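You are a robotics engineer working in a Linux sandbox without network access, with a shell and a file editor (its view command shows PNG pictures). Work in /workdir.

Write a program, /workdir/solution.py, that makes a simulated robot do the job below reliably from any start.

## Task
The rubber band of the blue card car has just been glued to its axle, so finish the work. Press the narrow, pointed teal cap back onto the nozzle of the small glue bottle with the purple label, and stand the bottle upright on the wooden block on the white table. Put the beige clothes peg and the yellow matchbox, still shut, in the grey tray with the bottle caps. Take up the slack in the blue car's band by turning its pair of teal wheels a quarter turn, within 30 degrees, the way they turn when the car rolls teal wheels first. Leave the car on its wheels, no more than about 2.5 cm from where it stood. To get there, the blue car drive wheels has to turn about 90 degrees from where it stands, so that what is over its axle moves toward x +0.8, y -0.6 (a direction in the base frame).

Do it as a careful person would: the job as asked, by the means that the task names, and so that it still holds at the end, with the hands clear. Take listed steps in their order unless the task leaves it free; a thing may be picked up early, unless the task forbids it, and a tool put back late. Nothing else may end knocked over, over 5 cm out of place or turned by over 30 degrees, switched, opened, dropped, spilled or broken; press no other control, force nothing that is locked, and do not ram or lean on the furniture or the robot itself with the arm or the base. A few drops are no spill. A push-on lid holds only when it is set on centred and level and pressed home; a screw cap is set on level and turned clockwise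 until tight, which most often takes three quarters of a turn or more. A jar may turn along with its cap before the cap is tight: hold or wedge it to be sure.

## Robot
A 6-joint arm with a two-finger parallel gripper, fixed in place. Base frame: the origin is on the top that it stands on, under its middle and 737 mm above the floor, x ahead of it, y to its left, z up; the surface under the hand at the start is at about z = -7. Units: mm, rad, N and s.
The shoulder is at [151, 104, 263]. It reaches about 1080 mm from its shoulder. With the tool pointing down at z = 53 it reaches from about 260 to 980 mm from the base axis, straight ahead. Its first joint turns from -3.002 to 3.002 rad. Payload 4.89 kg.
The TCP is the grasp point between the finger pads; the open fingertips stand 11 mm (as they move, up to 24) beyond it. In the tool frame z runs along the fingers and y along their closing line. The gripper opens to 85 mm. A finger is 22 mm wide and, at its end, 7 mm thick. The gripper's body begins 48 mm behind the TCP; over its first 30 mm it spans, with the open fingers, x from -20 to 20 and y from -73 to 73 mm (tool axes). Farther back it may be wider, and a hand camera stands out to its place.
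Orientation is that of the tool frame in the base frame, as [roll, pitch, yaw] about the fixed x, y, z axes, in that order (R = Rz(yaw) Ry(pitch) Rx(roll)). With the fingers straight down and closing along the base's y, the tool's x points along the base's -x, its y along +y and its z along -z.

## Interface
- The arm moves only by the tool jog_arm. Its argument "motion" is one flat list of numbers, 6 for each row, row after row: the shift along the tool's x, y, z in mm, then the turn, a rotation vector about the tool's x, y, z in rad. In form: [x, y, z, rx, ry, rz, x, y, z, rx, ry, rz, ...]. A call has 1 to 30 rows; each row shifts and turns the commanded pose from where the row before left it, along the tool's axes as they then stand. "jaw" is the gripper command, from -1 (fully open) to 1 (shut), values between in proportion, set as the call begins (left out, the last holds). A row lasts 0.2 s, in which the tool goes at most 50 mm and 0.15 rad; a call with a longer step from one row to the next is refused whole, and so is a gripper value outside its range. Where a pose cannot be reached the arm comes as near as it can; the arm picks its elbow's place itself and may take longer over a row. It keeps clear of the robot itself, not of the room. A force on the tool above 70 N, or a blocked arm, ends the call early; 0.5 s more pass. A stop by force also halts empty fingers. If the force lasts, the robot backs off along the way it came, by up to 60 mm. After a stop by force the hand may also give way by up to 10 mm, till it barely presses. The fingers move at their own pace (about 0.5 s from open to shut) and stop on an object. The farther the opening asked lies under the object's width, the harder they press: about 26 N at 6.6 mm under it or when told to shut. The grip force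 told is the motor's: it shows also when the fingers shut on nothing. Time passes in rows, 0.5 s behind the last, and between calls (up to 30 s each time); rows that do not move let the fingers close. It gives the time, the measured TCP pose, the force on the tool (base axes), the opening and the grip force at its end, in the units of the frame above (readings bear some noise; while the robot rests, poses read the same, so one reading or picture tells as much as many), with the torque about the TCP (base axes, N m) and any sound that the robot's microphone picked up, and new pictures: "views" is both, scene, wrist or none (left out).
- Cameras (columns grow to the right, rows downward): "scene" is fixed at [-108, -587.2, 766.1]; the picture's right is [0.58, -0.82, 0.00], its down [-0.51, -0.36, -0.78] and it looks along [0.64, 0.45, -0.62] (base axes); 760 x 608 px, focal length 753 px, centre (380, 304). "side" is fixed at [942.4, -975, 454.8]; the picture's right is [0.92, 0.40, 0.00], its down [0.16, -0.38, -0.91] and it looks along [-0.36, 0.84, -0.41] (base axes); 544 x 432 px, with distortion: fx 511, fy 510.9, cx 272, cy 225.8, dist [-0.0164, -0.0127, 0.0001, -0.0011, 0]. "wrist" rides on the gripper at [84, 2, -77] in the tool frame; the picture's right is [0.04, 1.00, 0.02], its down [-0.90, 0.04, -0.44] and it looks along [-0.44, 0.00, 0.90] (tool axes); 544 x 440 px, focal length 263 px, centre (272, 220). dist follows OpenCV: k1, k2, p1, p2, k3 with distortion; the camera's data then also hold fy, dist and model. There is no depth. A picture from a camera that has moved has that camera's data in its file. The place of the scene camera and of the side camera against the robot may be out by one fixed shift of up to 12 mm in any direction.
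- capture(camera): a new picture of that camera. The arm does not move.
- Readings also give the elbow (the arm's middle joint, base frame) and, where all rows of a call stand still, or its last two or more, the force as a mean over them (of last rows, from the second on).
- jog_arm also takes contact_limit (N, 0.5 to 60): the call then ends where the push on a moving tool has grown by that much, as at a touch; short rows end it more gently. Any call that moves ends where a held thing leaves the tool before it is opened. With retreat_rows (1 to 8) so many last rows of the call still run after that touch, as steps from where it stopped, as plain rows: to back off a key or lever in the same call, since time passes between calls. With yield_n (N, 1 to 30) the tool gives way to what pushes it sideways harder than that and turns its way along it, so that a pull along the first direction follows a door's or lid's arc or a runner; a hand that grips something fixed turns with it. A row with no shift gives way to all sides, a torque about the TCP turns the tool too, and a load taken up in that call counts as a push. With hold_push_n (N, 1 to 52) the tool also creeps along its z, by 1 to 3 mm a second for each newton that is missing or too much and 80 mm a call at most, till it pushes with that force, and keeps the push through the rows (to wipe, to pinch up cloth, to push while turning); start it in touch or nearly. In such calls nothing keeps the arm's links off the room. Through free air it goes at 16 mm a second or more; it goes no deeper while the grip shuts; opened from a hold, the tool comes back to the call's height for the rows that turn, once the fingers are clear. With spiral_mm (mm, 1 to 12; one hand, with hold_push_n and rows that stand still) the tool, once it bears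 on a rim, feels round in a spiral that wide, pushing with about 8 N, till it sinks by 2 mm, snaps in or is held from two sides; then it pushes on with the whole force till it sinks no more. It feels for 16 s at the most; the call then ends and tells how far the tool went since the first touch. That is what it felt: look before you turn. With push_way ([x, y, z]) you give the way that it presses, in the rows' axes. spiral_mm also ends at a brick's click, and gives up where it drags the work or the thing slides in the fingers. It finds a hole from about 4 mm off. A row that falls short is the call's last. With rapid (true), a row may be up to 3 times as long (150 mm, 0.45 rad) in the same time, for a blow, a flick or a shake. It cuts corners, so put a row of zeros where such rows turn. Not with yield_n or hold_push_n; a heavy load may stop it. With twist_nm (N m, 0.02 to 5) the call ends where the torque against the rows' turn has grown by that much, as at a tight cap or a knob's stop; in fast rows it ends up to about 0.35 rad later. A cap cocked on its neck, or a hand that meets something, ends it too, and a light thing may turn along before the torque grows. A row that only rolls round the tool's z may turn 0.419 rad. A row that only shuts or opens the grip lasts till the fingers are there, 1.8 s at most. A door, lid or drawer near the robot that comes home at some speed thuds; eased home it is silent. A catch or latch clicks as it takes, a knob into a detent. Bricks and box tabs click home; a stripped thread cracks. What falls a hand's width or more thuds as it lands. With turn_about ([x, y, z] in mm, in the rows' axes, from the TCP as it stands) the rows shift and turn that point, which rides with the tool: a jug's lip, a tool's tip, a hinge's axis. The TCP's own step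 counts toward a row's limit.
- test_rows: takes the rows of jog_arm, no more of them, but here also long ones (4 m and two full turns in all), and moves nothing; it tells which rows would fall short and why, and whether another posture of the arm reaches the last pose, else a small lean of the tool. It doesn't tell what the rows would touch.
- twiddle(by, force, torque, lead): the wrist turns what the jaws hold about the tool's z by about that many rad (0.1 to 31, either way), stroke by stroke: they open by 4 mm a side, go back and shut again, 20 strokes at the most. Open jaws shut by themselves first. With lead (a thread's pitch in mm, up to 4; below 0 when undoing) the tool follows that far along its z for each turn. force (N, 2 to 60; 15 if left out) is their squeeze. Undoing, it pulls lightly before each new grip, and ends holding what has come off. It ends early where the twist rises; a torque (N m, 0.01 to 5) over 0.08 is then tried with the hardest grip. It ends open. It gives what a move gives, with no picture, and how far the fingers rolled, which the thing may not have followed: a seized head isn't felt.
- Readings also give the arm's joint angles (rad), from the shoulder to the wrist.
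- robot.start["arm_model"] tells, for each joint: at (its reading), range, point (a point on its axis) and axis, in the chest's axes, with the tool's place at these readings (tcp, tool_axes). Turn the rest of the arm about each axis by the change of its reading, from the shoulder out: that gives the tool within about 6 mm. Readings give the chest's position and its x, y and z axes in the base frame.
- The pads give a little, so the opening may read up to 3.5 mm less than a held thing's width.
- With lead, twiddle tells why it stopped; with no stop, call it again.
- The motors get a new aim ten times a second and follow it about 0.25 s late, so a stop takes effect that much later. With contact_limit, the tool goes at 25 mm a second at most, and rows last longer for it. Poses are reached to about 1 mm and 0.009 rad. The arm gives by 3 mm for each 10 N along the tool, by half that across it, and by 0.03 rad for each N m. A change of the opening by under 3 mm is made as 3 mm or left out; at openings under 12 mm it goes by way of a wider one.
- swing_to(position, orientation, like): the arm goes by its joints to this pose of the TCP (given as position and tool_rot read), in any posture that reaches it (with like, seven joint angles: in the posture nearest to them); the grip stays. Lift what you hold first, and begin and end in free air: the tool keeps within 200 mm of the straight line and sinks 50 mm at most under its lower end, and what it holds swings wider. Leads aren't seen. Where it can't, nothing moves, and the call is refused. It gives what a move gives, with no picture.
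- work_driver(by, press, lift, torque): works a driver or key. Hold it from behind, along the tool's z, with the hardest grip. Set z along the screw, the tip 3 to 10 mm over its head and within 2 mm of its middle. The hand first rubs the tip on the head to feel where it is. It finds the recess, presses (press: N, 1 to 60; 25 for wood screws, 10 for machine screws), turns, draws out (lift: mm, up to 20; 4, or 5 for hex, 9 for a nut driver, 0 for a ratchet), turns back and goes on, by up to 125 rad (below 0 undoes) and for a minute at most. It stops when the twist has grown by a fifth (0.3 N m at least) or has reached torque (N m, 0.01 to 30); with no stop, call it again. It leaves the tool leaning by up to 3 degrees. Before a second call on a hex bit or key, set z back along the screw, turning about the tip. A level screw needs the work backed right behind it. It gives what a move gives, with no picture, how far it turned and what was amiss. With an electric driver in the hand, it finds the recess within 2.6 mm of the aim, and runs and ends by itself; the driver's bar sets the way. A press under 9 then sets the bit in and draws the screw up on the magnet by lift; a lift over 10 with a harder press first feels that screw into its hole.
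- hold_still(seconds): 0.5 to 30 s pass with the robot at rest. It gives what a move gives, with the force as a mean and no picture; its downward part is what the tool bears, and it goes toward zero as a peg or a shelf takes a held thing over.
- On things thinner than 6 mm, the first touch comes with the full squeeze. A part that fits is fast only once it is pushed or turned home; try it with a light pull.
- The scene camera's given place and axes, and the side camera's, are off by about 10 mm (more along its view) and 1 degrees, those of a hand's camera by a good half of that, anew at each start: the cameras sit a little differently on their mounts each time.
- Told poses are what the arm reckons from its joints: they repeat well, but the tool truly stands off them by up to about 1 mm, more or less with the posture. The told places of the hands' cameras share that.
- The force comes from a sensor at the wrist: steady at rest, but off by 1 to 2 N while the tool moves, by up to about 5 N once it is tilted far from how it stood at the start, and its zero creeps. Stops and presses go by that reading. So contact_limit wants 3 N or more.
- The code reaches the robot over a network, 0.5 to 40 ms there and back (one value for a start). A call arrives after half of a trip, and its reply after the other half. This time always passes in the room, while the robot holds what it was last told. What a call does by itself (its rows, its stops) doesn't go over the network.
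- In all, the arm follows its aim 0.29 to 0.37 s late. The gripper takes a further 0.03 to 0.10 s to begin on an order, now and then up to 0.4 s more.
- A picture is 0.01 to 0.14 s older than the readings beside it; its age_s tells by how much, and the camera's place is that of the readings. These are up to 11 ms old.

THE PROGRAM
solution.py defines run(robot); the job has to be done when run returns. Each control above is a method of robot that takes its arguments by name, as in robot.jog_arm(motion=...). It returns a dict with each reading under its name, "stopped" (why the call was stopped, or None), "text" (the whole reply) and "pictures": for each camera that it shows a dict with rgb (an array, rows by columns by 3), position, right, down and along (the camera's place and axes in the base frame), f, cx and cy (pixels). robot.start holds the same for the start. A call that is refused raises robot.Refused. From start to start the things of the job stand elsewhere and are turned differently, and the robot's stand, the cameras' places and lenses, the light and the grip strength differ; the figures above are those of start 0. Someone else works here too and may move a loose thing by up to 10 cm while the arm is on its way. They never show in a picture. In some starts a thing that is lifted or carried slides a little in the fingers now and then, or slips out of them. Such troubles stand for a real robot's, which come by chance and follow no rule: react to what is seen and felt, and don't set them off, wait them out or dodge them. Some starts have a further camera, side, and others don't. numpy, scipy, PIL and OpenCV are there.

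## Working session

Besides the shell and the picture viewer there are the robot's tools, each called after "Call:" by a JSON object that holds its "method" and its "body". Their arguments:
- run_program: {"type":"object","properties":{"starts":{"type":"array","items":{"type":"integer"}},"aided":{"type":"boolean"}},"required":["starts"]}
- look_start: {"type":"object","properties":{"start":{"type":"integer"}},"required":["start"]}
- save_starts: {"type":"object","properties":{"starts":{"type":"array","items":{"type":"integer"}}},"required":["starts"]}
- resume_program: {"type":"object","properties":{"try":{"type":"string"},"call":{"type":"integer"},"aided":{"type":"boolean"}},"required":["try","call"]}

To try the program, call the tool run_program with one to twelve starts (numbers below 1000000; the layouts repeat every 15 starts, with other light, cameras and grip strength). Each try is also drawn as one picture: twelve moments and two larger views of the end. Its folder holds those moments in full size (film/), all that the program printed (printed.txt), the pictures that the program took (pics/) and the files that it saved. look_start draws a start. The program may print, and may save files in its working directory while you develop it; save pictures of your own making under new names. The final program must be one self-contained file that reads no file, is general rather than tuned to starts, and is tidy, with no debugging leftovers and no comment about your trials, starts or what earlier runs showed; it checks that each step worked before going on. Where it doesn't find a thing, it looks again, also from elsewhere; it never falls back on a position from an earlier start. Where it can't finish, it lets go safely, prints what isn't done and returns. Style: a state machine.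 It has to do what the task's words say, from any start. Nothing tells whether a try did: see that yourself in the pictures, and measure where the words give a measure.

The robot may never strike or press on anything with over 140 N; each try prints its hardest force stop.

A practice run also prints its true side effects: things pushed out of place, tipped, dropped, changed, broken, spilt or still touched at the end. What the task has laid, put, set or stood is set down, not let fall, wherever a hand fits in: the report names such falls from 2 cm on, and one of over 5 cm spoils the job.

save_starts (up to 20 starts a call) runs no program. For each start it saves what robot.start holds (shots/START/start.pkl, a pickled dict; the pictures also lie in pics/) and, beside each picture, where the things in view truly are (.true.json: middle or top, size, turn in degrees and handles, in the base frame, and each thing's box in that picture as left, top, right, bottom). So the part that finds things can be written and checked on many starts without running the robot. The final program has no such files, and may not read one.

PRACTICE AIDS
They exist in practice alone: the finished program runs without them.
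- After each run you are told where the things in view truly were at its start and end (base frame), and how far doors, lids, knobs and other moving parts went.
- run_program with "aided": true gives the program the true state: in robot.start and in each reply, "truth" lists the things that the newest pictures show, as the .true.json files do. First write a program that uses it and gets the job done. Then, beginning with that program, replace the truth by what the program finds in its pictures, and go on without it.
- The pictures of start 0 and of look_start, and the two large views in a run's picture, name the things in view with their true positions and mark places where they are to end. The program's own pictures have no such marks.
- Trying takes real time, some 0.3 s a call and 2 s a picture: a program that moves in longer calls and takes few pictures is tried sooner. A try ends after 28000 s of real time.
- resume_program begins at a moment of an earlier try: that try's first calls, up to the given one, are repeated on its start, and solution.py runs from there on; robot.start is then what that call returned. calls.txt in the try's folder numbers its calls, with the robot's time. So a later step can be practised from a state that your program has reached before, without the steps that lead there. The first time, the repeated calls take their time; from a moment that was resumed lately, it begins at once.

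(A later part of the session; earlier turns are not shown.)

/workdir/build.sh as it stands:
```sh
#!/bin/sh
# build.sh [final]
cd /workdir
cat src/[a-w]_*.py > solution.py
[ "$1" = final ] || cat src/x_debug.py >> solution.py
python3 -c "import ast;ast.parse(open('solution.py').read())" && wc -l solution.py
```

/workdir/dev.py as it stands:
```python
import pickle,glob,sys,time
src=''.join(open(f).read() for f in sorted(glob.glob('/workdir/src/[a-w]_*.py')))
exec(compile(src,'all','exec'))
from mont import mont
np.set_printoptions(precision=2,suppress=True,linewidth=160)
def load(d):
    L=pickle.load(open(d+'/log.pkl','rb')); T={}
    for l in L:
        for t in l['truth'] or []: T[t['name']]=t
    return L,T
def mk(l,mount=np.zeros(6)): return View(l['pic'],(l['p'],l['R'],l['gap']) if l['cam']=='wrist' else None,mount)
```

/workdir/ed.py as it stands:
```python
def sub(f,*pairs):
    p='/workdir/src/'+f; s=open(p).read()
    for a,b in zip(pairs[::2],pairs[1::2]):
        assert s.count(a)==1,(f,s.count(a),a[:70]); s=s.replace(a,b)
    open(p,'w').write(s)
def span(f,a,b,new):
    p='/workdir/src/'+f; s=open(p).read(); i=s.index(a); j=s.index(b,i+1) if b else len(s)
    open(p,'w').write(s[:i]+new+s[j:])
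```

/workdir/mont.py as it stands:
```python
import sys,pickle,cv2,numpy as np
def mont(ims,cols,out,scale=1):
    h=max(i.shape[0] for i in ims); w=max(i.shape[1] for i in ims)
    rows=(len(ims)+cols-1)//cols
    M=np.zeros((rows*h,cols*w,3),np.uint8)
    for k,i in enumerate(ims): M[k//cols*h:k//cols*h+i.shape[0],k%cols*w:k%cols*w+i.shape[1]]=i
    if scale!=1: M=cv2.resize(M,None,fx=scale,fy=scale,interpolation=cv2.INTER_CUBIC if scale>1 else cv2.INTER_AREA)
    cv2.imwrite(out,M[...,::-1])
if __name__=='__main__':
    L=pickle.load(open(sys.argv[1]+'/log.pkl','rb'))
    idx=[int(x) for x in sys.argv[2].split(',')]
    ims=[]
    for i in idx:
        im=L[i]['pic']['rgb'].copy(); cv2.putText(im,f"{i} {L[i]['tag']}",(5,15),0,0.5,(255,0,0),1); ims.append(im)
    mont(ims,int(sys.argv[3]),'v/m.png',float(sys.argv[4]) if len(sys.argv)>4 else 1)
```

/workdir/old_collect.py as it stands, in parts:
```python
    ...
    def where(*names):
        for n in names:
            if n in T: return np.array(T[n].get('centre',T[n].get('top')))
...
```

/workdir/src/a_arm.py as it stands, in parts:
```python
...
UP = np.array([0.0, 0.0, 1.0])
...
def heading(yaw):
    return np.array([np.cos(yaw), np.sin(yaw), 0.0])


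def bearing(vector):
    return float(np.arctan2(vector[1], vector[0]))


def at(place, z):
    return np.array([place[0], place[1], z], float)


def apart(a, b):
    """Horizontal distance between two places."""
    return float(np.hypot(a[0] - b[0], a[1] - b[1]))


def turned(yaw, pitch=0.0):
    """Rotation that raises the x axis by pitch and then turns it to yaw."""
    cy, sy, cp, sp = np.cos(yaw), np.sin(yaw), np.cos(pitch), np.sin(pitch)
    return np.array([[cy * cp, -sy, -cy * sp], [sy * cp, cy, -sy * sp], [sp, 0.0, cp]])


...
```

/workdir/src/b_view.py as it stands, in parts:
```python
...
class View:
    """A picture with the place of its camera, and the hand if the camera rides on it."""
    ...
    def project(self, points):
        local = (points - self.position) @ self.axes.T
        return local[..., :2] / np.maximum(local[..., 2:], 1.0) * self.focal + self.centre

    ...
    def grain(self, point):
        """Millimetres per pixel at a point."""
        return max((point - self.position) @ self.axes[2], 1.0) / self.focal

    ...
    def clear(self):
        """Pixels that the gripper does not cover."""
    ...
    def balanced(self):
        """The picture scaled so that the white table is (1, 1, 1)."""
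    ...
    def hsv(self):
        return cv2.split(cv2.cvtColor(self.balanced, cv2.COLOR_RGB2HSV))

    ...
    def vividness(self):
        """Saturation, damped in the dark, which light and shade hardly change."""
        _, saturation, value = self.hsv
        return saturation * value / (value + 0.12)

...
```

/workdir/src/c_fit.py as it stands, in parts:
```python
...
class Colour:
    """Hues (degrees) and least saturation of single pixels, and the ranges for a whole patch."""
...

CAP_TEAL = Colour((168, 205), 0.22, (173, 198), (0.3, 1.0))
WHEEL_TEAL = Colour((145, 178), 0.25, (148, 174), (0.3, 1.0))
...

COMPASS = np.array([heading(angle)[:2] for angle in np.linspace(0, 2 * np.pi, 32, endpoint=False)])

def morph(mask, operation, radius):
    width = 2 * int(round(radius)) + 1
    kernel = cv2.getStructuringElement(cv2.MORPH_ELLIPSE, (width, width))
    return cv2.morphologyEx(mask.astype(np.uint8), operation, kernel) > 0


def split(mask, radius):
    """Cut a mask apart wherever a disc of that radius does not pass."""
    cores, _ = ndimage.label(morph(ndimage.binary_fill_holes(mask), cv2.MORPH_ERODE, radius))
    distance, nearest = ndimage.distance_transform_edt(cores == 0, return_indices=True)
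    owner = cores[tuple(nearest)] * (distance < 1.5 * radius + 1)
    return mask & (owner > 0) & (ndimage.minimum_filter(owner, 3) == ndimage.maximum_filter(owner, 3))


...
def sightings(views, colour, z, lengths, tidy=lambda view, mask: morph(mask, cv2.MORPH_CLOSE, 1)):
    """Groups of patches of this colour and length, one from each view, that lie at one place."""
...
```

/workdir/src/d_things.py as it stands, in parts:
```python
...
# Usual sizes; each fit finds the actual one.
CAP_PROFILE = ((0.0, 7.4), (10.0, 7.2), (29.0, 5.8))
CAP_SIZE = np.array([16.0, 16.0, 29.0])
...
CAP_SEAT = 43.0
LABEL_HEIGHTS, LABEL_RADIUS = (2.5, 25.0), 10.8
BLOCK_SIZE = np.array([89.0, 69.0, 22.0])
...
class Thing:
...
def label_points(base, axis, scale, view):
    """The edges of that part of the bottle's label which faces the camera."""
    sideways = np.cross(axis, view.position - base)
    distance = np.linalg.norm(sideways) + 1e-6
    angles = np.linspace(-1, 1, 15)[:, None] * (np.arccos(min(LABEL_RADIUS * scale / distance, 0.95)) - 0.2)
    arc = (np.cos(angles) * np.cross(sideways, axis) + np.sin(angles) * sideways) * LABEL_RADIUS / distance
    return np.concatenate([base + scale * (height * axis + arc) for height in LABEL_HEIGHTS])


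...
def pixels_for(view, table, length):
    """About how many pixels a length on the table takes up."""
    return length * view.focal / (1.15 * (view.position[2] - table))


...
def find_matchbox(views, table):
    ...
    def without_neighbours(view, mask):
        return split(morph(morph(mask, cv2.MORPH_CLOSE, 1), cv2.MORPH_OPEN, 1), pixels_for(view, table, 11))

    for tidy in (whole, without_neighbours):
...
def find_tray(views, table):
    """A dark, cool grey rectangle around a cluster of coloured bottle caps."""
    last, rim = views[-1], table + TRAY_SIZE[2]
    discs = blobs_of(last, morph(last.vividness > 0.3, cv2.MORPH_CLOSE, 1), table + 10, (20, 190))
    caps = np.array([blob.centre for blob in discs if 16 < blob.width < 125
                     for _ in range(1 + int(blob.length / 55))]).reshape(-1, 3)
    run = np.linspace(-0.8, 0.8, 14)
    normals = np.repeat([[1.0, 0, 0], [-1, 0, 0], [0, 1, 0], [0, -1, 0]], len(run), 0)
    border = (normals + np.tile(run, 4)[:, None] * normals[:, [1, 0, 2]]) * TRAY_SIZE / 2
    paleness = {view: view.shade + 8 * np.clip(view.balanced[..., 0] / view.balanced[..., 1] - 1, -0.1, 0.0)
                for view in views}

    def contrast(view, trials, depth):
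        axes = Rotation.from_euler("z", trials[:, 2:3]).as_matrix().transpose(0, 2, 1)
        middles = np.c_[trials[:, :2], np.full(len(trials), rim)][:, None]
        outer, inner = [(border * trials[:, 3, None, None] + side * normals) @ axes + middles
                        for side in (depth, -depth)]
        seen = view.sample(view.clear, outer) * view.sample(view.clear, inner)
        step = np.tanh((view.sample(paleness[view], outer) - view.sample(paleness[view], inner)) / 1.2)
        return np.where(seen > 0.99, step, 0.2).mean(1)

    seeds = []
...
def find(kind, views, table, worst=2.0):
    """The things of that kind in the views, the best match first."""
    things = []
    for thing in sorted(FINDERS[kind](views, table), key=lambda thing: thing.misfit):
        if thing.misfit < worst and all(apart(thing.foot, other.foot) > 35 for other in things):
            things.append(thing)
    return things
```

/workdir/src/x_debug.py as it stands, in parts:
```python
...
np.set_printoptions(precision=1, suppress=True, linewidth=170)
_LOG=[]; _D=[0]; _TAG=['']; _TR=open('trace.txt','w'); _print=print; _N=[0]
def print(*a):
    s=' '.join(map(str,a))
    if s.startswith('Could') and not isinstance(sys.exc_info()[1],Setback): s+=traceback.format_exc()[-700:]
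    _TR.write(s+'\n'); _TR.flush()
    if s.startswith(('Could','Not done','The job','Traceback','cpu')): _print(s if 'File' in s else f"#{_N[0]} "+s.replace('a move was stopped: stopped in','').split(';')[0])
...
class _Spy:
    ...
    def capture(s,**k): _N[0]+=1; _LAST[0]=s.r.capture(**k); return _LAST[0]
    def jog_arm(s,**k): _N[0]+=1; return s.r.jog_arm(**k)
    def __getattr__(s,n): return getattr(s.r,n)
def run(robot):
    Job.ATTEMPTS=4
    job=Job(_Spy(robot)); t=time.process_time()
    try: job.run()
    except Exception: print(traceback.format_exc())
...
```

Call:
{"method": "save_starts", "body": {"starts": [120,121,122,123,124,125,126,127,128,129,130,131,132,133,134,135,136,137,138,139]}}

```text
shots/120: start.pkl, pics/000_scene.true.json, pics/000_wrist.true.json, pics/000_side.true.json
shots/121: start.pkl, pics/000_scene.true.json, pics/000_wrist.true.json, pics/000_side.true.json
shots/122: start.pkl, pics/000_scene.true.json, pics/000_wrist.true.json, pics/000_side.true.json
shots/123: start.pkl, pics/000_scene.true.json, pics/000_wrist.true.json, pics/000_side.true.json
shots/124: start.pkl, pics/000_scene.true.json, pics/000_wrist.true.json, pics/000_side.true.json
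shots/125: start.pkl, pics/000_scene.true.json, pics/000_wrist.true.json, pics/000_side.true.json
shots/126: start.pkl, pics/000_scene.true.json, pics/000_wrist.true.json, pics/000_side.true.json
shots/127: start.pkl, pics/000_scene.true.json, pics/000_wrist.true.json, pics/000_side.true.json
shots/128: start.pkl, pics/000_scene.true.json, pics/000_wrist.true.json, pics/000_side.true.json
shots/129: start.pkl, pics/000_scene.true.json, pics/000_wrist.true.json, pics/000_side.true.json
shots/130: start.pkl, pics/000_scene.true.json, pics/000_wrist.true.json, pics/000_side.true.json
shots/131: start.pkl, pics/000_scene.true.json, pics/000_wrist.true.json, pics/000_side.true.json
shots/132: start.pkl, pics/000_scene.true.json, pics/000_wrist.true.json, pics/000_side.true.json
shots/133: start.pkl, pics/000_scene.true.json, pics/000_wrist.true.json, pics/000_side.true.json
shots/134: start.pkl, pics/000_scene.true.json, pics/000_wrist.true.json, pics/000_side.true.json
shots/135: start.pkl, pics/000_scene.true.json, pics/000_wrist.true.json, pics/000_side.true.json
shots/136: start.pkl, pics/000_scene.true.json, pics/000_wrist.true.json, pics/000_side.true.json
shots/137: start.pkl, pics/000_scene.true.json, pics/000_wrist.true.json, pics/000_side.true.json
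shots/138: start.pkl, pics/000_scene.true.json, pics/000_wrist.true.json, pics/000_side.true.json
shots/139: start.pkl, pics/000_scene.true.json, pics/000_wrist.true.json, pics/000_side.true.json
```

```bash
cd /workdir && cat > t_tone.py <<'E'
from dev import *
import json
K={'matchbox':(30,75),'beige clothes peg':(12,58),'wooden block':(12,58),'instant glue cap':(150,220),'instant glue bottle':(225,320),'rubber band car':(205,275),'blue car drive wheels':(135,195),'red clothes peg':(-30,30)}
S={k:{'wrist':[],'scene':[]} for k in K}
def tone(v,box,k):
    l,t,r,b=[int(x) for x in box]; s=np.s_[max(t,0):b+1,max(l,0):r+1]
    h,sa,va=[x[s] for x in v.hsv]; viv=v.vividness[s]; h=np.where(h>330,h-360,h)
    m=(h>K[k][0])&(h<K[k][1])&(viv>0.1)&v.clear[s]
    if m.sum()<40: return None
    m&=viv>=np.median(viv[m]); c=np.median(v.balanced[s][m],0); o=cv2.cvtColor(c[None,None],cv2.COLOR_RGB2HSV)[0,0]
    o[0]=o[0]-360*(o[0]>330); return o
for d in sorted(glob.glob('shots/*')):
    st=pickle.load(open(d+'/start.pkl','rb'))
    for cam in ('wrist','scene'):
        tool=(np.array(st['position']),Rotation.from_euler('xyz',st['tool_rot']).as_matrix(),85.) if cam=='wrist' else None
        v=View(st['pictures'][cam],tool)
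        for t in json.load(open(f'{d}/pics/000_{cam}.true.json'))['things']:
            if t['name'] in K and 'box' in t:
                o=tone(v,t['box'],t['name'])
                if o is not None: S[t['name']][cam].append(o)
N={'cap':'instant glue cap','bottle':'instant glue bottle','block':'wooden block','peg':'beige clothes peg','matchbox':'matchbox','car':'rubber band car'}
for k in K: S[k]['close']=[]
for d in sorted(glob.glob('runs/00[56]*')+glob.glob('runs/01*')):
    L,T=load(d); m=np.load(d+'/mount.npy')
    for tag,k in list(N.items())+[('car','blue car drive wheels')]:
        for l in [l for l in L if l['tag']==tag or l['tag'].startswith(N[tag])][:1]:
            v=mk(l,m)
            for t in l['truth'] or []:
                if t['name']==k:
                    c=v.project(np.array(t['centre'],float)); r=max(t['size'])/2/v.grain(np.array(t['centre'],float))
                    o=tone(v,[c[0]-r,c[1]-r,c[0]+r,c[1]+r],k)
                    if o is not None: S[k]['close'].append(o)
for k in K:
    for cam,a in S[k].items():
        if a: a=np.array(a); print(k[-12:],cam,len(a),'hue',np.percentile(a[:,0],[0,5,50,95,100]).round(0),'sat',np.percentile(a[:,1],[0,5,50,95,100]),'val',np.percentile(a[:,2],[0,50,100]))
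E
python3 t_tone.py
```

```text
Traceback (most recent call last):
  File "/workdir/t_tone.py", line 30, in <module>
    c=v.project(np.array(t['centre'],float)); r=max(t['size'])/2/v.grain(np.array(t['centre'],float))
                                                    ~^^^^^^^^
KeyError: 'size'
```

```bash
cd /workdir && sed -i "s/max(t\['size'\])/max(t.get('size',[90]))/" t_tone.py && python3 t_tone.py
```

```text
Traceback (most recent call last):
  File "/workdir/t_tone.py", line 24, in <module>
    L,T=load(d); m=np.load(d+'/mount.npy')
        ~~~~^^^
  File "/workdir/dev.py", line 7, in load
    L=pickle.load(open(d+'/log.pkl','rb')); T={}
                  ~~~~^^^^^^^^^^^^^^^^^^^
FileNotFoundError: [Errno 2] No such file or directory: 'runs/010_start1/log.pkl'
```

```bash
cd /workdir && sed -i "s#glob.glob('runs/01\*')#glob.glob('runs/01[1-9]*')#" t_tone.py && python3 t_tone.py; df -h /workdir | tail -1
```

```text
matchbox wrist 41 hue [44. 46. 48. 52. 53.] sat [0.53 0.56 0.65 0.75 0.83] val [0.91 0.98 1.37]
matchbox scene 60 hue [45. 46. 49. 52. 53.] sat [0.58 0.62 0.7  0.78 0.8 ] val [0.98 1.1  1.3 ]
matchbox close 30 hue [44. 45. 49. 51. 52.] sat [0.67 0.68 0.75 0.83 0.84] val [0.95 1.01 1.12]
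 clothes peg wrist 44 hue [30. 33. 36. 40. 42.] sat [0.34 0.36 0.41 0.47 0.53] val [0.39 0.7  1.2 ]
 clothes peg scene 60 hue [30. 33. 37. 40. 43.] sat [0.35 0.36 0.42 0.46 0.48] val [0.61 0.85 1.16]
 clothes peg close 30 hue [32. 32. 36. 39. 39.] sat [0.38 0.38 0.42 0.46 0.47] val [0.65 0.82 0.86]
wooden block wrist 11 hue [29. 30. 33. 35. 35.] sat [0.4  0.42 0.46 0.49 0.5 ] val [0.68 0.74 0.84]
wooden block scene 11 hue [29. 30. 34. 36. 37.] sat [0.45 0.45 0.48 0.5  0.51] val [0.77 0.81 0.86]
wooden block close 31 hue [29. 30. 33. 36. 36.] sat [0.43 0.44 0.47 0.51 0.52] val [0.69 0.73 0.77]
ant glue cap wrist 40 hue [178. 180. 185. 192. 194.] sat [0.34 0.46 0.54 0.62 0.66] val [0.42 0.61 0.85]
ant glue cap scene 40 hue [178. 179. 185. 191. 194.] sat [0.46 0.49 0.56 0.62 0.62] val [0.44 0.57 0.85]
ant glue cap close 30 hue [177. 178. 185. 190. 190.] sat [0.49 0.5  0.55 0.61 0.63] val [0.54 0.7  0.76]
 glue bottle wrist 46 hue [250. 253. 257. 262. 263.] sat [0.22 0.24 0.35 0.47 0.5 ] val [0.37 0.48 0.8 ]
 glue bottle scene 58 hue [251. 253. 257. 261. 262.] sat [0.21 0.27 0.38 0.45 0.46] val [0.42 0.53 0.71]
 glue bottle close 16 hue [254. 255. 257. 259. 260.] sat [0.33 0.35 0.39 0.47 0.51] val [0.38 0.46 0.6 ]
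ber band car wrist 38 hue [235. 237. 240. 244. 245.] sat [0.55 0.66 0.72 0.76 0.79] val [0.43 0.73 0.84]
ber band car scene 38 hue [235. 237. 240. 244. 245.] sat [0.6  0.67 0.73 0.78 0.79] val [0.51 0.79 0.93]
ber band car close 30 hue [221. 222. 240. 243. 243.] sat [0.64 0.69 0.77 0.81 0.83] val [0.43 0.48 0.77]
drive wheels wrist 58 hue [154. 157. 164. 169. 174.] sat [0.52 0.54 0.69 0.78 0.85] val [0.41 0.84 1.06]
drive wheels scene 60 hue [155. 157. 164. 170. 173.] sat [0.54 0.57 0.67 0.79 0.86] val [0.54 0.95 1.08]
drive wheels close 28 hue [155. 156. 163. 168. 170.] sat [0.65 0.66 0.7  0.75 0.79] val [0.69 0.76 0.89]
/dev/vda        252G  4.0G   78G   5% /
```

```bash
cd /workdir && python3 - <<'E'
from ed import *
span('c_fit.py','CAP_TEAL =','COMPASS =','''CAP_TEAL = Colour((167, 208), 0.22, (173, 201), (0.3, 0.76))
WHEEL_TEAL = Colour((144, 184), 0.25, (148, 180), (0.3, 1.0))
PURPLE = Colour((238, 300), 0.09, (247, 280), (0.12, 0.62))
WOOD = Colour((20, 49), 0.19, (26, 46), (0.22, 0.6))
YELLOW = Colour((37, 66), 0.38, (40, 58), (0.48, 1.0))
BLUE = Colour((224, 256), 0.3, (231, 250), (0.42, 1.0))

''')
sub('d_things.py','''        return split(morph(morph(mask, cv2.MORPH_CLOSE, 1), cv2.MORPH_OPEN, 1), pixels_for(view, table, 11))
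''','''        mask = morph(mask & (view.hsv[1] > 0.48), cv2.MORPH_CLOSE, 1)
        return split(morph(mask, cv2.MORPH_OPEN, 1), pixels_for(view, table, 11))
''')
E
cat > t_err.py <<'E'
# errors of logged inspections against the truth
from dev import *
N={'cap':('instant glue cap',2,29),'bottle':('instant glue bottle',2,68),'block':('wooden block',0,90),'peg':('beige clothes peg',0,70),'matchbox':('matchbox',0,53),'car':('rubber band car',0,88),'tray':('cap tray',0,200)}
kind=sys.argv[1]; n=int(sys.argv[2]); A=[]
for d in sorted(sum([glob.glob('runs/'+a) for a in sys.argv[3:]],[])):
    L,T=load(d); m=np.load(d+'/mount.npy'); z=pickle.load(open(d+'/room.pkl','rb'))['table']
    idx=[i for i,l in enumerate(L) if l['tag']==kind]; out=[]
    for a,b in list(zip(idx[::2],idx[1::2]))[:n]:
        t=[x for x in L[a]['truth']+L[b]['truth'] if x['name']==N[kind][0]]
        if not t: continue
        t=t[-1]; V=[mk(L[a],m),mk(L[b],m)]; F=find(kind,V,z,4)
        if not F: out.append('NF%d'%b); continue
        f=F[0]; e=(f.foot-at(t['centre'],t['foot_top_z'][0]))@turned(bearing(f.foot-(V[0].position+V[1].position)/2)); s=f.scale/(T['cap tray']['size'][0]/200)
        A.append([*e,s,f.misfit]); out.append('%d:(%.1f %.1f %.1f) s%.2f m%.1f'%(b,*e,s,f.misfit))
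    if out: print(d[-2:],' | '.join(out))
A=np.array(A); print(A.mean(0),A.std(0))
E
python3 t_err.py tray 3 '01[1-3]*'; python3 t_err.py bottle 3 '01[1-3]*'
```

```text
t0 11:(-0.8 0.2 0.2) s1.00 m1.1 | 32:(-0.7 0.1 0.2) s1.00 m1.1 | 34:(-0.9 -0.3 0.2) s1.00 m1.0
t1 11:(-1.6 -0.9 -0.2) s0.99 m1.0
t3 11:(0.3 -2.3 -0.3) s1.00 m1.1 | 32:(0.3 -2.1 -0.3) s1.00 m1.1 | 34:(-0.3 -2.0 -0.3) s1.00 m1.0
32 11:(0.0 -0.3 -0.4) s0.99 m1.1 | 31:(-0.4 0.2 -0.4) s0.99 m1.1 | 33:(-0.2 -0.4 -0.4) s0.99 m1.1
34 11:(-0.4 -0.9 -0.4) s1.00 m1.0 | 31:(0.1 -0.8 -0.4) s1.00 m1.0 | 33:(-0.4 -1.2 -0.4) s1.00 m1.0
35 11:(-1.9 -0.4 0.3) s0.98 m1.1 | 43:(-2.2 0.1 0.3) s0.98 m1.0 | 45:(-1.5 -0.1 0.3) s0.98 m1.0
36 11:(-0.5 -0.3 -0.2) s1.00 m1.0 | 31:(-0.4 -0.5 -0.2) s1.00 m1.0 | 33:(-0.6 -0.9 -0.2) s1.00 m0.9
37 11:(-1.6 -0.0 -1.3) s1.00 m1.0 | 31:(-1.0 -0.3 -1.3) s1.00 m1.0 | 33:(-1.5 -0.4 -1.3) s1.00 m1.0
38 11:(-0.0 -0.8 -0.8) s0.99 m1.1 | 31:(0.1 -1.3 -0.8) s0.99 m1.1 | 33:(0.1 -0.6 -0.8) s0.99 m1.0
39 11:(-0.3 -1.1 -0.3) s1.00 m0.9 | 40:(-0.7 -1.1 -0.3) s1.00 m0.9 | 42:(-0.7 -1.1 -0.3) s1.00 m0.9
40 11:(-0.6 -1.4 -0.3) s1.00 m1.0 | 31:(-1.1 -1.2 -0.3) s1.00 m1.0 | 33:(-0.7 -1.6 -0.3) s1.00 m0.9
41 11:(-0.9 -1.0 -0.1) s1.00 m1.2 | 31:(-0.5 -0.3 -0.1) s1.00 m1.2 | 33:(1.5 8.7 -0.1) s1.08 m1.0
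42 11:(-0.4 -0.1 -0.3) s1.00 m0.9 | 31:(-0.5 -0.2 -0.3) s0.99 m1.0 | 33:(-0.4 -0.1 -0.3) s0.99 m0.9
43 11:(-0.3 -0.2 -1.0) s1.00 m1.0 | 13:(0.2 -0.4 -1.0) s1.00 m1.0 | 40:(-0.5 -0.2 -1.0) s1.00 m1.0
44 11:(5.7 3.9 0.3) s1.05 m1.0 | 31:(5.0 3.3 0.3) s1.05 m0.9 | 33:(5.7 4.1 0.3) s1.05 m1.0
46 11:(-0.8 0.4 -0.4) s0.99 m1.0 | 31:(-1.3 0.2 -0.4) s0.99 m1.0 | 33:(-1.0 0.7 -0.4) s0.99 m1.0
[-0.18 -0.11 -0.33  1.    1.02] [1.62 1.81 0.43 0.02 0.07]
t0 15:(1.3 -0.3 0.5) s1.01 m0.9 | 20:(1.6 -0.2 0.5) s1.00 m0.8 | 24:(0.8 0.1 0.5) s1.00 m0.8
t1 17:(2.9 0.0 -0.2) s1.00 m0.6
t3 15:(1.6 0.3 0.1) s1.00 m1.1 | 20:(1.8 0.4 0.0) s0.99 m1.0 | 24:(1.0 0.9 0.1) s1.00 m1.0
32 15:(1.5 -1.2 -0.2) s0.96 m1.0 | 23:(1.8 0.4 -0.2) s0.99 m0.9 | 29:(1.0 -0.5 2.7) s0.92 m1.1
34 15:(0.5 -0.5 0.2) s1.04 m1.5 | 23:(0.5 -0.4 0.2) s1.05 m1.5 | 29:(0.1 -0.8 2.2) s0.98 m0.7
35 15:(-0.1 -0.2 0.6) s1.01 m0.9 | 22:(0.1 0.2 0.7) s1.02 m1.0 | 35:(-0.5 0.4 0.7) s1.01 m1.0
36 15:(1.9 -0.2 0.2) s1.00 m1.1 | 23:(1.3 -0.2 0.2) s1.02 m1.1 | 29:(0.7 -0.4 2.5) s0.99 m0.7
37 15:(1.0 0.4 -0.8) s1.05 m1.5 | 23:(0.5 -0.6 -0.8) s1.05 m1.4 | 29:(-0.6 0.4 1.8) s0.98 m0.7
38 15:(-0.2 -0.4 -0.4) s1.01 m1.1 | 23:(0.2 -0.0 -0.2) s1.04 m1.4 | 29:(-0.4 -0.4 1.9) s0.97 m0.7
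39 15:(1.7 0.3 0.3) s1.05 m1.3 | 23:(1.8 0.5 0.4) s1.06 m1.4 | 32:(1.4 0.3 0.4) s1.05 m1.4
40 15:(0.3 -1.4 0.0) s1.04 m0.9 | 23:(1.1 -0.5 0.2) s1.05 m1.0 | 29:(0.6 -0.4 2.3) s0.95 m0.9
41 15:(2.0 0.1 0.4) s1.03 m1.3 | 23:(0.6 -0.1 0.5) s1.03 m1.4 | 29:(0.9 -0.7 1.4) s0.97 m0.7
42 15:(1.0 0.5 -0.1) s1.01 m0.8 | 23:(1.5 0.0 0.1) s1.02 m0.9 | 29:(0.4 0.3 1.2) s0.98 m0.7
43 17:(0.8 -0.2 -0.5) s1.02 m1.3 | 25:(0.4 -0.2 -0.5) s1.02 m1.4 | 30:(-0.0 0.2 -0.4) s1.00 m1.6
44 15:(1.3 -1.5 0.7) s1.02 m1.2 | 23:(2.5 -0.7 0.6) s1.03 m1.1 | 29:(1.2 -0.8 2.8) s0.97 m0.7
46 15:(1.9 -0.0 -0.0) s1.03 m1.0 | 23:(1.5 0.2 -0.0) s1.01 m1.1 | 29:(0.6 0.2 1.3) s0.97 m0.9
[ 0.95 -0.15  0.52  1.01  1.05] [0.78 0.51 0.9  0.03 0.28]
```

```bash
cd /workdir && python3 - <<'E'
from ed import *
sub('d_things.py','''        return np.where(seen > 0.99, step, 0.2).mean(1)
''','''        sides = np.where(seen > 0.99, step, 0.2).reshape(len(trials), 4, -1).mean(2)
        return np.sqrt(np.maximum(sides + 0.03, 0)).mean(1) ** 2 - 0.03
''')
sub('x_debug.py','''    def jog_arm(s,**k): _N[0]+=1; return s.r.jog_arm(**k)
''','''    def jog_arm(s,**k):
        _N[0]+=1; r=s.r.jog_arm(**k)
        _JG.write(f"#{_N[0]} t{r['t']} p{r['position']} r{r['tool_rot']} F{r.get('mean force',r['ft_force'])} M{r['moment']} g{r['finger_gap']} {r['grasp_force']} {[l for l in r['text'].splitlines() if l.startswith('heard')] or ''} {(r['stopped'] or '')[:50]}\\n".replace(', ',',')); _JG.flush()
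        return r
''',"_print=print;","_JG=open('jogs.txt','w'); _print=print;")
E
python3 t_err.py tray 5 '013_start4[1-4]'; python3 t_err.py tray 1 '01[12]*' | tail -1
cat > t_label.py <<'E'
from dev import *
import dev
D=[]
def tidy(view, mask): return morph(morph(mask, cv2.MORPH_OPEN, 1), cv2.MORPH_CLOSE, 3)
for d in sorted(glob.glob('runs/01[1-3]*')):
    L,T=load(d); m=np.load(d+'/mount.npy'); z=pickle.load(open(d+'/room.pkl','rb'))['table']
    idx=[i for i,l in enumerate(L) if l['tag']=='bottle']
    for a,b in list(zip(idx[::2],idx[1::2]))[:3]:
        t=[x for x in L[a]['truth']+L[b]['truth'] if x['name']=='instant glue bottle']
        if not t: continue
        t=t[-1]; V=[mk(L[a],m),mk(L[b],m)]; s=T['cap tray']['size'][0]/200
        foot=at(t['centre'],z+0.3+(22*s if t['foot_top_z'][0]>z+10 else 0))
        for B in sightings(V,PURPLE,foot[2]+14,(12,80),tidy):
            if apart(B[0].centre,foot)<30: D.append((B,foot,s))
def pts(base,scale,view,p):
    sideways=np.cross(UP,view.position-base); distance=np.linalg.norm(sideways)
    ang=np.linspace(-1,1,15)[:,None]*(np.arccos(p[2]*scale/distance)-p[3])
    arc=(np.cos(ang)*np.cross(sideways,UP)+np.sin(ang)*sideways)*p[2]/distance
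    return np.concatenate([base+scale*(h*UP+arc) for h in p[:2]])
def err(p): return np.concatenate([((b.view.project(pts(f,s,b.view,p))@COMPASS.T).max(0)-b.extent)*b.grain for B,f,s in D for b in B])
r=least_squares(err,[2.5,25,10.8,.2]); print(len(D),r.x,np.std(err([2.5,25,10.8,.2])),np.std(r.fun)); e=r.fun.reshape(-1,32); print(e.mean(0)[::2],e.std(0)[::2])
ims=[]
for B,f,s in D[::4]:
    b=B[0]; v=b.view; c=v.project(f+30*UP).astype(int); k=5
    im=cv2.resize(np.clip(v.balanced*200,0,255).astype(np.uint8)[c[1]-42:c[1]+42,c[0]-22:c[0]+22],None,fx=k,fy=k,interpolation=cv2.INTER_CUBIC); o=c-[22,42]
    cv2.polylines(im,[((b.pixels-o+.5)*k).astype(np.int32)],True,(255,0,0)); cv2.polylines(im,[cv2.convexHull(((v.project(pts(f,s,v,r.x))-o+.5)*k).astype(np.int32))],True,(0,255,0)); ims.append(im)
mont(ims,6,'v/t.png')
E
python3 t_label.py
```

```text
41 11:(3.2 8.9 -0.1) s1.09 m1.1 | 31:(2.4 9.9 -0.1) s1.09 m1.1 | 33:(2.5 11.4 -0.1) s1.10 m1.1 | 39:(0.9 7.3 -0.1) s1.06 m1.1 | 41:(1.0 6.7 -0.1) s1.06 m1.1
42 11:(-0.4 -0.1 -0.3) s1.00 m1.0 | 31:(-0.5 -0.2 -0.3) s0.99 m1.0 | 33:(-0.4 -0.1 -0.3) s0.99 m0.9 | 39:(-0.4 0.0 -0.3) s0.99 m0.9 | 41:(-0.4 -0.1 -0.3) s0.99 m0.9
43 11:(-0.4 -0.8 -1.0) s1.00 m1.1 | 13:(-0.2 -0.7 -1.0) s1.00 m1.1 | 40:(-0.4 -0.5 -1.0) s1.00 m1.0 | 42:(0.0 -0.5 -1.0) s1.00 m1.0 | 48:(-0.6 0.0 -1.0) s1.00 m1.0
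44 11:(5.7 3.9 0.3) s1.05 m1.1 | 31:(5.0 3.3 0.3) s1.05 m1.0 | 33:(5.7 4.1 0.3) s1.05 m1.0 | 39:(4.8 3.5 0.3) s1.05 m1.0 | 41:(5.3 3.9 0.3) s1.05 m1.0
[ 1.64  3.   -0.28  1.03  1.02] [2.37 3.86 0.47 0.04 0.05]
[-0.74 -0.47 -0.29  1.    1.11] [0.69 0.51 0.45 0.01 0.08]
46 [ 4.85 29.2  10.91  0.39] 1.3972654380119527 0.7456499239423049
[-0.17  0.13  0.51  0.24 -0.19 -0.22  0.09 -0.17 -0.43  0.09  0.23 -0.13  0.13 -0.18  0.21  0.22] [0.71 0.77 0.83 0.84 0.83 0.77 0.83 0.8  0.73 0.73 0.57 0.51 0.61 0.51 0.61 0.65]
```

View /workdir/v/t.png

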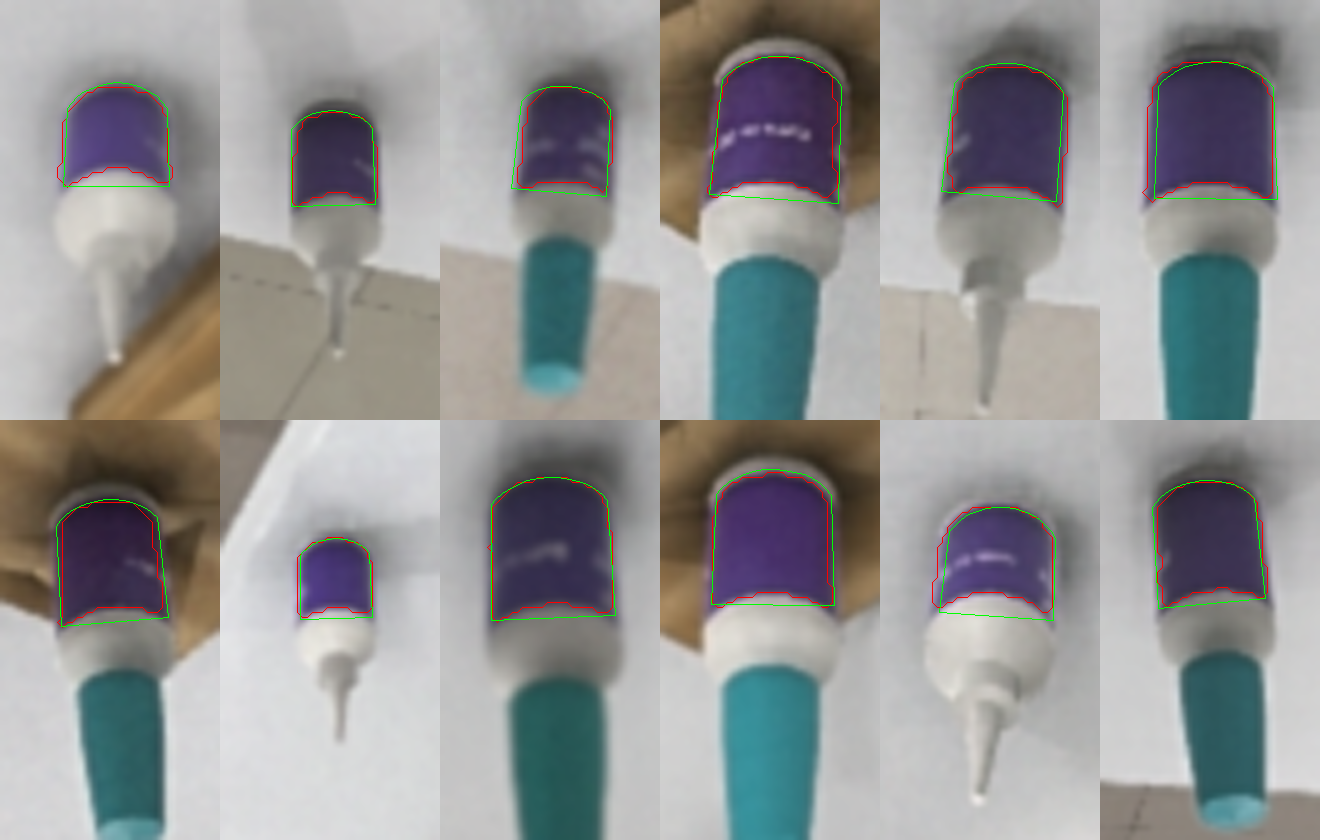

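```bash
cd /workdir && python3 - <<'E'
from ed import *
sub('d_things.py','''        sides = np.where(seen > 0.99, step, 0.2).reshape(len(trials), 4, -1).mean(2)
        return np.sqrt(np.maximum(sides + 0.03, 0)).mean(1) ** 2 - 0.03
''','''        weights = 1 - 0.85 * np.maximum(normals @ axes @ heading(bearing(middles[0, 0] - standpoint)), 0)
        return np.average(np.where(seen > 0.99, step, 0.2), 1, weights)
''','''    run = np.linspace(-0.8, 0.8, 14)
''','''    standpoint = np.mean([view.position for view in views], 0)
    run = np.linspace(-0.8, 0.8, 14)
''','''    def contrast(view, trials, depth):
''','''    def contrast(view, trials, depth):
        """The far side counts little: there the tray merges with its shadow on the wall."""
''','(2.5, 25.0), 10.8','(4.8, 29.2), 10.9','0.95)) - 0.2)','0.9)) - 0.39)')
E
python3 t_err.py tray 5 '013_start4[14]'; python3 t_err.py tray 1 '01[123]*' | tail -1;  python3 t_err.py bottle 3 '01[1-3]*'; for k in cap peg matchbox block car; do echo $k; python3 t_err.py $k 1 '01[123]*' | grep "NF\|^\["; done
```

```text
41 11:(-0.5 -0.3 -0.1) s1.00 m1.1 | 31:(-0.6 -0.8 -0.1) s1.00 m1.1 | 33:(-0.3 0.1 -0.1) s1.00 m1.1 | 39:(-0.7 -0.1 -0.1) s1.00 m1.1 | 41:(-0.2 -1.0 -0.1) s1.00 m1.1
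44 11:(0.2 -0.9 0.3) s1.00 m0.9 | 31:(0.9 -1.3 0.3) s1.00 m0.9 | 33:(-0.7 -1.0 0.3) s1.00 m0.8 | 39:(0.7 -0.5 0.3) s1.00 m0.9 | 41:(-0.6 -1.6 0.3) s1.00 m0.9
[-0.17 -0.75  0.1   1.    0.99] [0.55 0.5  0.2  0.   0.1 ]
[-0.46 -0.57 -0.33  1.    0.92] [0.6  0.61 0.42 0.01 0.07]
t0 15:(0.5 -0.1 0.2) s1.00 m0.5 | 20:(0.7 -0.0 0.1) s0.99 m0.5 | 24:(-0.1 0.3 0.1) s1.00 m0.5
t1 17:(0.7 0.0 -0.2) s1.00 m0.6
t3 15:(0.7 0.3 -0.2) s0.99 m0.5 | 20:(0.7 0.4 -0.3) s0.98 m0.4 | 24:(0.1 0.9 -0.3) s0.98 m0.4
32 15:(0.9 -0.9 -0.5) s0.95 m0.9 | 23:(0.6 0.4 -0.5) s0.98 m0.7 | 29:(1.0 -0.5 0.8) s0.93 m1.1
34 15:(-0.4 -0.5 -0.3) s1.02 m0.7 | 23:(-0.4 -0.4 -0.3) s1.03 m0.8 | 29:(0.1 -0.8 -0.2) s0.98 m0.7
35 15:(-0.8 0.1 0.2) s1.00 m0.6 | 22:(-0.6 0.3 0.3) s1.01 m0.5 | 35:(-1.1 0.4 0.3) s1.01 m0.6
36 15:(1.4 0.1 -0.2) s0.99 m0.5 | 23:(0.5 0.0 -0.2) s1.01 m0.5 | 29:(0.7 -0.4 0.2) s0.99 m0.5
37 15:(-0.4 0.4 -1.2) s1.04 m0.7 | 23:(-0.9 -0.6 -1.2) s1.04 m0.8 | 29:(-0.6 0.4 -0.6) s0.99 m0.6
38 15:(-1.1 -0.2 -0.8) s0.98 m0.3 | 23:(-0.7 0.0 -0.7) s1.02 m0.5 | 29:(-0.4 -0.4 -0.4) s0.97 m0.6
39 15:(1.0 0.2 -0.3) s1.03 m0.4 | 23:(0.9 0.5 -0.2) s1.04 m0.6 | 32:(0.7 0.3 -0.2) s1.03 m0.4
40 15:(-0.4 -1.0 -0.3) s1.02 m0.4 | 23:(0.3 -0.5 -0.3) s1.03 m0.3 | 29:(0.6 -0.4 0.2) s0.96 m0.8
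41 15:(0.9 0.2 -0.1) s1.01 m0.7 | 23:(-0.3 -0.1 -0.1) s1.01 m0.6 | 29:(0.9 -0.7 -0.9) s0.97 m0.5
42 15:(0.4 0.6 -0.4) s1.01 m0.6 | 23:(0.9 0.1 -0.4) s1.01 m0.4 | 29:(0.4 0.3 -1.0) s0.99 m0.6
43 17:(-0.1 -0.2 -1.0) s1.00 m0.6 | 25:(-0.4 -0.2 -1.0) s1.00 m0.8 | 30:(-0.4 0.2 -0.9) s1.00 m0.8
44 15:(0.6 -1.2 0.3) s1.01 m0.7 | 23:(0.8 -0.7 0.3) s1.01 m0.7 | 29:(1.2 -0.8 0.5) s0.98 m0.6
46 15:(1.2 0.0 -0.4) s1.02 m0.6 | 23:(0.8 0.2 -0.4) s1.00 m0.7 | 29:(0.6 0.2 -0.7) s0.98 m0.8
[ 0.25 -0.08 -0.28  1.    0.6 ] [0.67 0.47 0.44 0.02 0.16]
cap
[ 0.06  0.15 -0.32  0.97  0.47] [0.41 0.41 0.42 0.01 0.16]
peg
[ 0.31  1.57 -0.36  0.99  0.81] [3.73 2.34 0.43 0.04 0.1 ]
matchbox
[-0.57  0.52 -0.48  0.99  0.82] [0.51 0.4  0.41 0.01 0.15]
block
[-0.23  0.28 -0.36  0.99  0.67] [0.48 0.45 0.42 0.   0.08]
car
[ -0.01   0.46 -12.77   0.98   0.74] [0.57 0.36 0.99 0.01 0.18]
```

```bash
cd /workdir && python3 - <<'E'
from ed import *
sub('d_things.py','((0.0, 7.4), (10.0, 7.2), (29.0, 5.8))','((0.0, 7.2), (9.7, 7.0), (28.2, 5.6))')
E
./build.sh
```

```text
1683 solution.py
```

Call:
{"method": "run_program", "body": {"starts": [39], "aided": true}}

```text
start 39: the program ran to its end; ended at 500 s after 253 calls; force stops 0; side effects: none; picture: runs/016_start39/film.png
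truly, at the start (base frame, mm): instant glue bottle middle [418.0, -420.0, 32.0], turned 46.0 degrees; wooden block top top [523.0, -370.0, 21.0], turned -32.0 degrees; beige clothes peg middle [628.0, -260.0, 5.0], turned -108.0 degrees; cap tray middle [282.0, 407.0, 9.0], turned 145.0 degrees; matchbox middle [491.0, -140.0, 7.0], turned -103.0 degrees; blue car drive wheels middle [441.0, -52.0, 14.0], turned to -0.0 degrees (shut 0.0, open 360.0); pierced orange bottle cap middle [396.0, 171.0, 5.0], turned -76.0 degrees; blue car front wheels middle [377.0, -7.0, 14.0], turned to -0.0 degrees (shut 0.0, open 360.0); rubber band car middle [409.0, -30.0, 16.0], turned -38.0 degrees; rubber band middle [428.0, -38.0, 16.0]; pierced green bottle cap middle [425.0, 231.0, 5.0], turned -50.0 degrees; wheel and axle middle [303.0, 172.0, 31.0], turned -38.0 degrees; wheel and axle middle [337.0, 230.0, 31.0], turned -8.0 degrees; reed sleeve middle [259.0, 234.0, 3.0], turned 37.0 degrees; reed sleeve middle [241.0, 213.0, 3.0], turned 77.0 degrees; card offcut middle [208.0, 112.0, 1.0], turned 19.0 degrees
truly, at the end (base frame, mm): instant glue bottle middle [524.0, -370.0, 53.0], turned 52.0 degrees; wooden block top top [523.0, -370.0, 21.0], turned -32.0 degrees; beige clothes peg middle [306.0, 386.0, 9.0], turned 47.0 degrees; cap tray middle [282.0, 407.0, 9.0], turned 145.0 degrees; matchbox middle [258.0, 421.0, 11.0], turned -35.0 degrees; blue car drive wheels middle [457.0, -65.0, 14.0], turned to 77.6 degrees (shut 0.0, open 360.0); rubber band car middle [425.0, -42.0, 16.0], turned -38.0 degrees; rubber band middle [444.0, -51.0, 16.0]; blue car front wheels middle [393.0, -20.0, 14.0], turned to 48.2 degrees (shut 0.0, open 360.0); matchstick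 middle [502.0, -195.0, 1.0], turned -8.0 degrees; matchstick end middle [522.0, -198.0, 1.0], turned -8.0 degrees; pierced orange bottle cap middle [396.0, 171.0, 5.0], turned -76.0 degrees; matchstick middle [583.0, -217.0, 1.0], turned -47.0 degrees; rubber band middle [666.0, -35.0, 1.0]; matchstick middle [540.0, -256.0, 1.0], turned -74.0 degrees; wheel and axle middle [303.0, 172.0, 31.0], turned -38.0 degrees
truly, parts that move: blue car drive wheels turns from 0 (shut) to 360 (open) degrees: -0 at the start, -8.5 to 78.2 on the way, 77.6 at the end; blue car front wheels turns from 0 (shut) to 360 (open) degrees: -0 at the start, -27.5 to 48.4 on the way, 48.2 at the end; matchbox tray slides from 0 (shut) to 42 (open) mm: 0 at the start, 0 to 0.1 on the way, 0.1 at the end; jaw of the beige clothes peg turns from 0 (shut) to 20 (open) degrees: -0 at the start, -0 to 1.7 on the way, -0 at the end
#191 Could not put the matchbox in the tray: the matchbox did not come to rest where it should
#253 The job is done.
#253 cpu 69 pics 59
```

```bash
cd /workdir && sed 's/ r\[[^]]*\]//; s/ t[0-9.]* / /' runs/016_start39/jogs.txt > v/j.txt; awk -F'[# ]' '$2>=44 && $2<=86' v/j.txt; tail -17 v/j.txt | head -14; grep touch_down runs/016_start39/trace.txt | cut -c1-130
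```

```text
#44 p[308.8,-214.3,63.5] F[0.1,1.2,-0.1] M[-0.17,0.01,-0.02] g35.1 0.0  
#45 p[309.1,-214.4,27.3] F[-0.3,0.4,0.7] M[-0.05,-0.05,0.02] g35.1 0.1  
#46 p[309.1,-214.5,27.5] F[-0.2,0.3,0.4] M[-0.02,-0.04,0.01] g35.1 0.0  
#47 p[309.1,-214.5,27.5] F[-0.1,0.5,0.48] M[-0.05,-0.02,0.02] g28.1 0.0  
#48 p[309.1,-214.5,27.4] F[-0.1,0.52,0.49] M[-0.03,-0.04,0.02] g21.3 0.1  
#49 p[309.1,-214.5,27.4] F[-0.09,0.52,0.52] M[-0.06,-0.03,0.01] g14.3 25.1  
#50 p[461.1,-361.0,62.9] F[0.15,0.39,0.43] M[-0.08,-0.03,0.0] g14.3 25.0  
#52 p[418.8,-420.8,114.4] F[-0.3,1.0,0.0] M[-0.12,-0.04,-0.01] g14.3 24.3  
#53 p[419.1,-420.9,105.7] F[0.1,0.7,0.0] M[-0.08,0.01,0.02] g14.3 25.0  
#54 p[419.1,-419.6,101.5] F[0.3,0.8,0.1] M[-0.09,0.03,0.03] g14.3 24.6  
#55 p[419.0,-420.8,72.9] F[-0.3,0.8,0.4] M[-0.08,-0.06,0.02] g14.3 25.4  stopped in row 27: the force on the tool changed b
#56 p[419.0,-420.8,72.8] F[-0.19,0.69,0.28] M[-0.07,0.01,0.01] g30.8 0.1  
#57 p[419.0,-420.5,112.6] F[0.1,1.0,0.0] M[-0.12,0.01,0.0] g30.8 0.1  
#58 p[419.0,-420.6,115.4] F[0.4,0.5,-0.5] M[-0.06,0.05,-0.01] g0.0 19.7  
#59 p[418.9,-420.4,106.9] F[0.5,0.6,0.2] M[-0.06,0.06,0.01] g0.0 20.2  
#60 p[419.1,-420.8,105.1] F[0.5,0.6,0.4] M[-0.08,0.07,0.02] g0.0 19.7  
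#61 p[419.0,-420.4,93.9] F[0.3,1.5,0.9] M[-0.17,0.03,0.01] g0.0 20.8  stopped in row 12: the force on the tool changed b
#62 p[419.0,-420.4,93.7] F[0.22,1.67,2.86] M[-0.13,0.05,0.01] g0.0 19.9  
#63 p[419.0,-420.4,93.4] F[0.13,2.1,5.6] M[-0.12,0.03,0.01] g0.0 15.3  
#64 p[419.4,-420.7,93.3] F[-0.05,2.56,8.34] M[-0.06,0.06,0.0] g0.0 15.0  
#65 p[418.9,-420.7,93.0] F[0.66,2.71,10.43] M[-0.07,0.07,0.02] g0.0 15.3  
#66 p[419.4,-421.1,92.9] F[0.43,2.97,12.86] M[-0.01,0.07,0.0] g0.0 14.7  
#67 p[419.2,-420.7,92.8] F[0.8,3.09,15.15] M[0.0,0.09,0.01] g0.0 15.2  
#68 p[419.0,-421.2,92.6] F[0.91,3.37,17.55] M[0.04,0.06,0.01] g0.0 15.3  
#69 p[419.3,-420.9,92.4] F[0.63,3.98,22.02] M[0.04,0.11,0.01] g0.0 15.1  
#70 p[419.0,-420.8,92.3] F[1.49,2.85,24.42] M[0.05,0.07,-0.01] g0.0 15.0  
#71 p[418.8,-421.0,92.3] F[1.52,2.78,26.74] M[0.04,0.07,0.01] g0.0 15.2  
#72 p[418.9,-420.8,92.2] F[1.25,1.75,28.94] M[0.01,0.06,0.01] g0.0 15.1  
#73 p[419.0,-421.0,92.2] F[0.53,2.02,33.35] M[0.05,0.13,0.01] g0.0 14.9  
#74 p[419.2,-420.7,92.1] F[-0.15,0.98,35.85] M[-0.01,0.14,0.01] g0.0 15.3  
#75 p[419.2,-421.2,92.1] F[-0.43,2.4,38.42] M[0.09,0.13,0.01] g0.0 15.0  
#76 p[418.8,-420.9,92.0] F[0.18,1.04,40.4] M[0.02,0.12,0.02] g0.0 15.2  
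#77 p[419.2,-420.7,91.1] F[0.19,0.44,43.03] M[0.11,0.05,0.01] g0.0 15.2 ['heard: snap'] 
#78 p[419.1,-420.6,93.9] F[-0.44,0.87,0.02] M[-0.13,-0.07,0.01] g0.0 20.5  
#79 p[419.1,-420.5,134.5] F[0.1,0.8,-0.2] M[-0.1,0.0,0.0] g0.0 20.2  
#80 p[518.7,-376.8,160.3] F[-0.1,0.7,-0.4] M[-0.1,-0.02,0.0] g85.3 0.0  
#82 p[531.4,-374.4,159.9] F[0.0,0.6,0.0] M[-0.09,0.01,0.01] g85.3 0.1  
#84 p[362.8,-407.1,129.8] F[0.2,0.0,1.6] M[0.05,0.14,0.0] g85.3 0.1  
#86 p[434.6,-365.2,129.4] F[-1.4,0.5,-1.2] M[-0.18,-0.18,0.11] g85.3 0.1  
#234 p[413.6,-32.7,61.5] F[0.2,0.7,0.3] M[-0.07,0.02,0.02] g57.2 0.1  
#236 p[414.4,-32.8,52.0] F[0.6,0.8,0.3] M[-0.08,0.1,0.01] g57.2 0.0  
#237 p[414.5,-33.7,29.8] F[0.9,0.8,0.4] M[-0.11,0.14,0.03] g57.2 0.0  
#238 p[413.7,-32.0,29.8] F[0.3,1.5,-0.2] M[-0.19,0.05,0.02] g57.2 0.0  
#239 p[414.3,-33.6,29.7] F[0.1,1.0,-0.2] M[-0.13,0.02,0.02] g57.2 0.1  
#240 p[414.3,-33.6,29.6] F[0.15,1.17,-0.2] M[-0.15,0.04,0.01] g50.5 0.0  
#241 p[414.3,-33.6,29.6] F[0.14,1.19,-0.2] M[-0.15,0.04,0.02] g43.2 0.0  
#242 p[414.3,-33.6,29.8] F[0.08,1.07,0.27] M[-0.15,0.02,0.02] g40.0 24.6  
#243 p[414.6,-33.7,29.8] F[0.25,1.15,6.05] M[-0.15,-0.02,0.03] g40.0 24.9  
#244 p[414.6,-33.7,29.7] F[0.09,0.8,4.98] M[-0.19,-0.07,0.02] g40.0 25.0  
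#245 p[414.7,-33.8,29.7] F[0.11,0.81,4.26] M[-0.11,0.01,-0.02] g40.0 24.6  
#246 p[430.5,-46.3,29.9] F[-0.02,0.88,4.39] M[-0.11,-0.05,0.02] g40.0 24.7  
#247 p[430.3,-46.1,30.0] F[-0.16,0.7,0.33] M[-0.07,0.0,0.01] g55.9 0.1  
#248 p[431.1,-46.5,56.5] F[0.1,0.7,0.3] M[-0.09,0.03,0.01] g55.9 0.0  
  [45|10] touch_down(P([ 349.  -116.9   20.3] y-47 p0.00)) -> 3.60 at [ 349.4 -117.2   23.9] F[0.3 1.2 0.1] g0.0 
  [119|20] touch_down(P([ 419.1 -420.8   69.4] y-64 p-0.00)) -> 3.49 at [ 419.  -420.8   72.9] F[-0.3  0.8  0.4] g14.3 
[128|20] touch_down(P([ 418.9 -420.5   97. ] y-64 p0.00)) -> -3.10 at [ 419.  -420.4   93.9] F[0.3 1.5 0.9] g0.0 
  [191|26] touch_down(P([ 523.4 -369.6   58.3] y-52 p-0.00)) -> -0.00 at [ 524.3 -369.6   58.3] F[0.1 0.8 0.7] g20.5 
  [319|38] touch_down(P([312.1 387.6  30.7] y48 p-0.01)) -> -0.54 at [312.  387.5  30.2] F[0.2 0.6 0.9] g14.9 
  [379|46] touch_down(P([256.  420.4  29.8] y153 p0.01)) -> 7.99 at [255.6 420.4  37.8] F[0.7 0.6 0.8] g35.1 
    [394|46] touch_down(P([536.5 178.7  25.8] y153 p0.01)) -> 8.09 at [536.1 178.2  33.9] F[-0.6  0.8  0.9] g35.1 
  [448|52] touch_down(P([257.8 421.1  30.3] y145 p-0.00)) -> 2.07 at [257.2 421.2  32.4] F[-0.4  1.   0.4] g35.1 
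```

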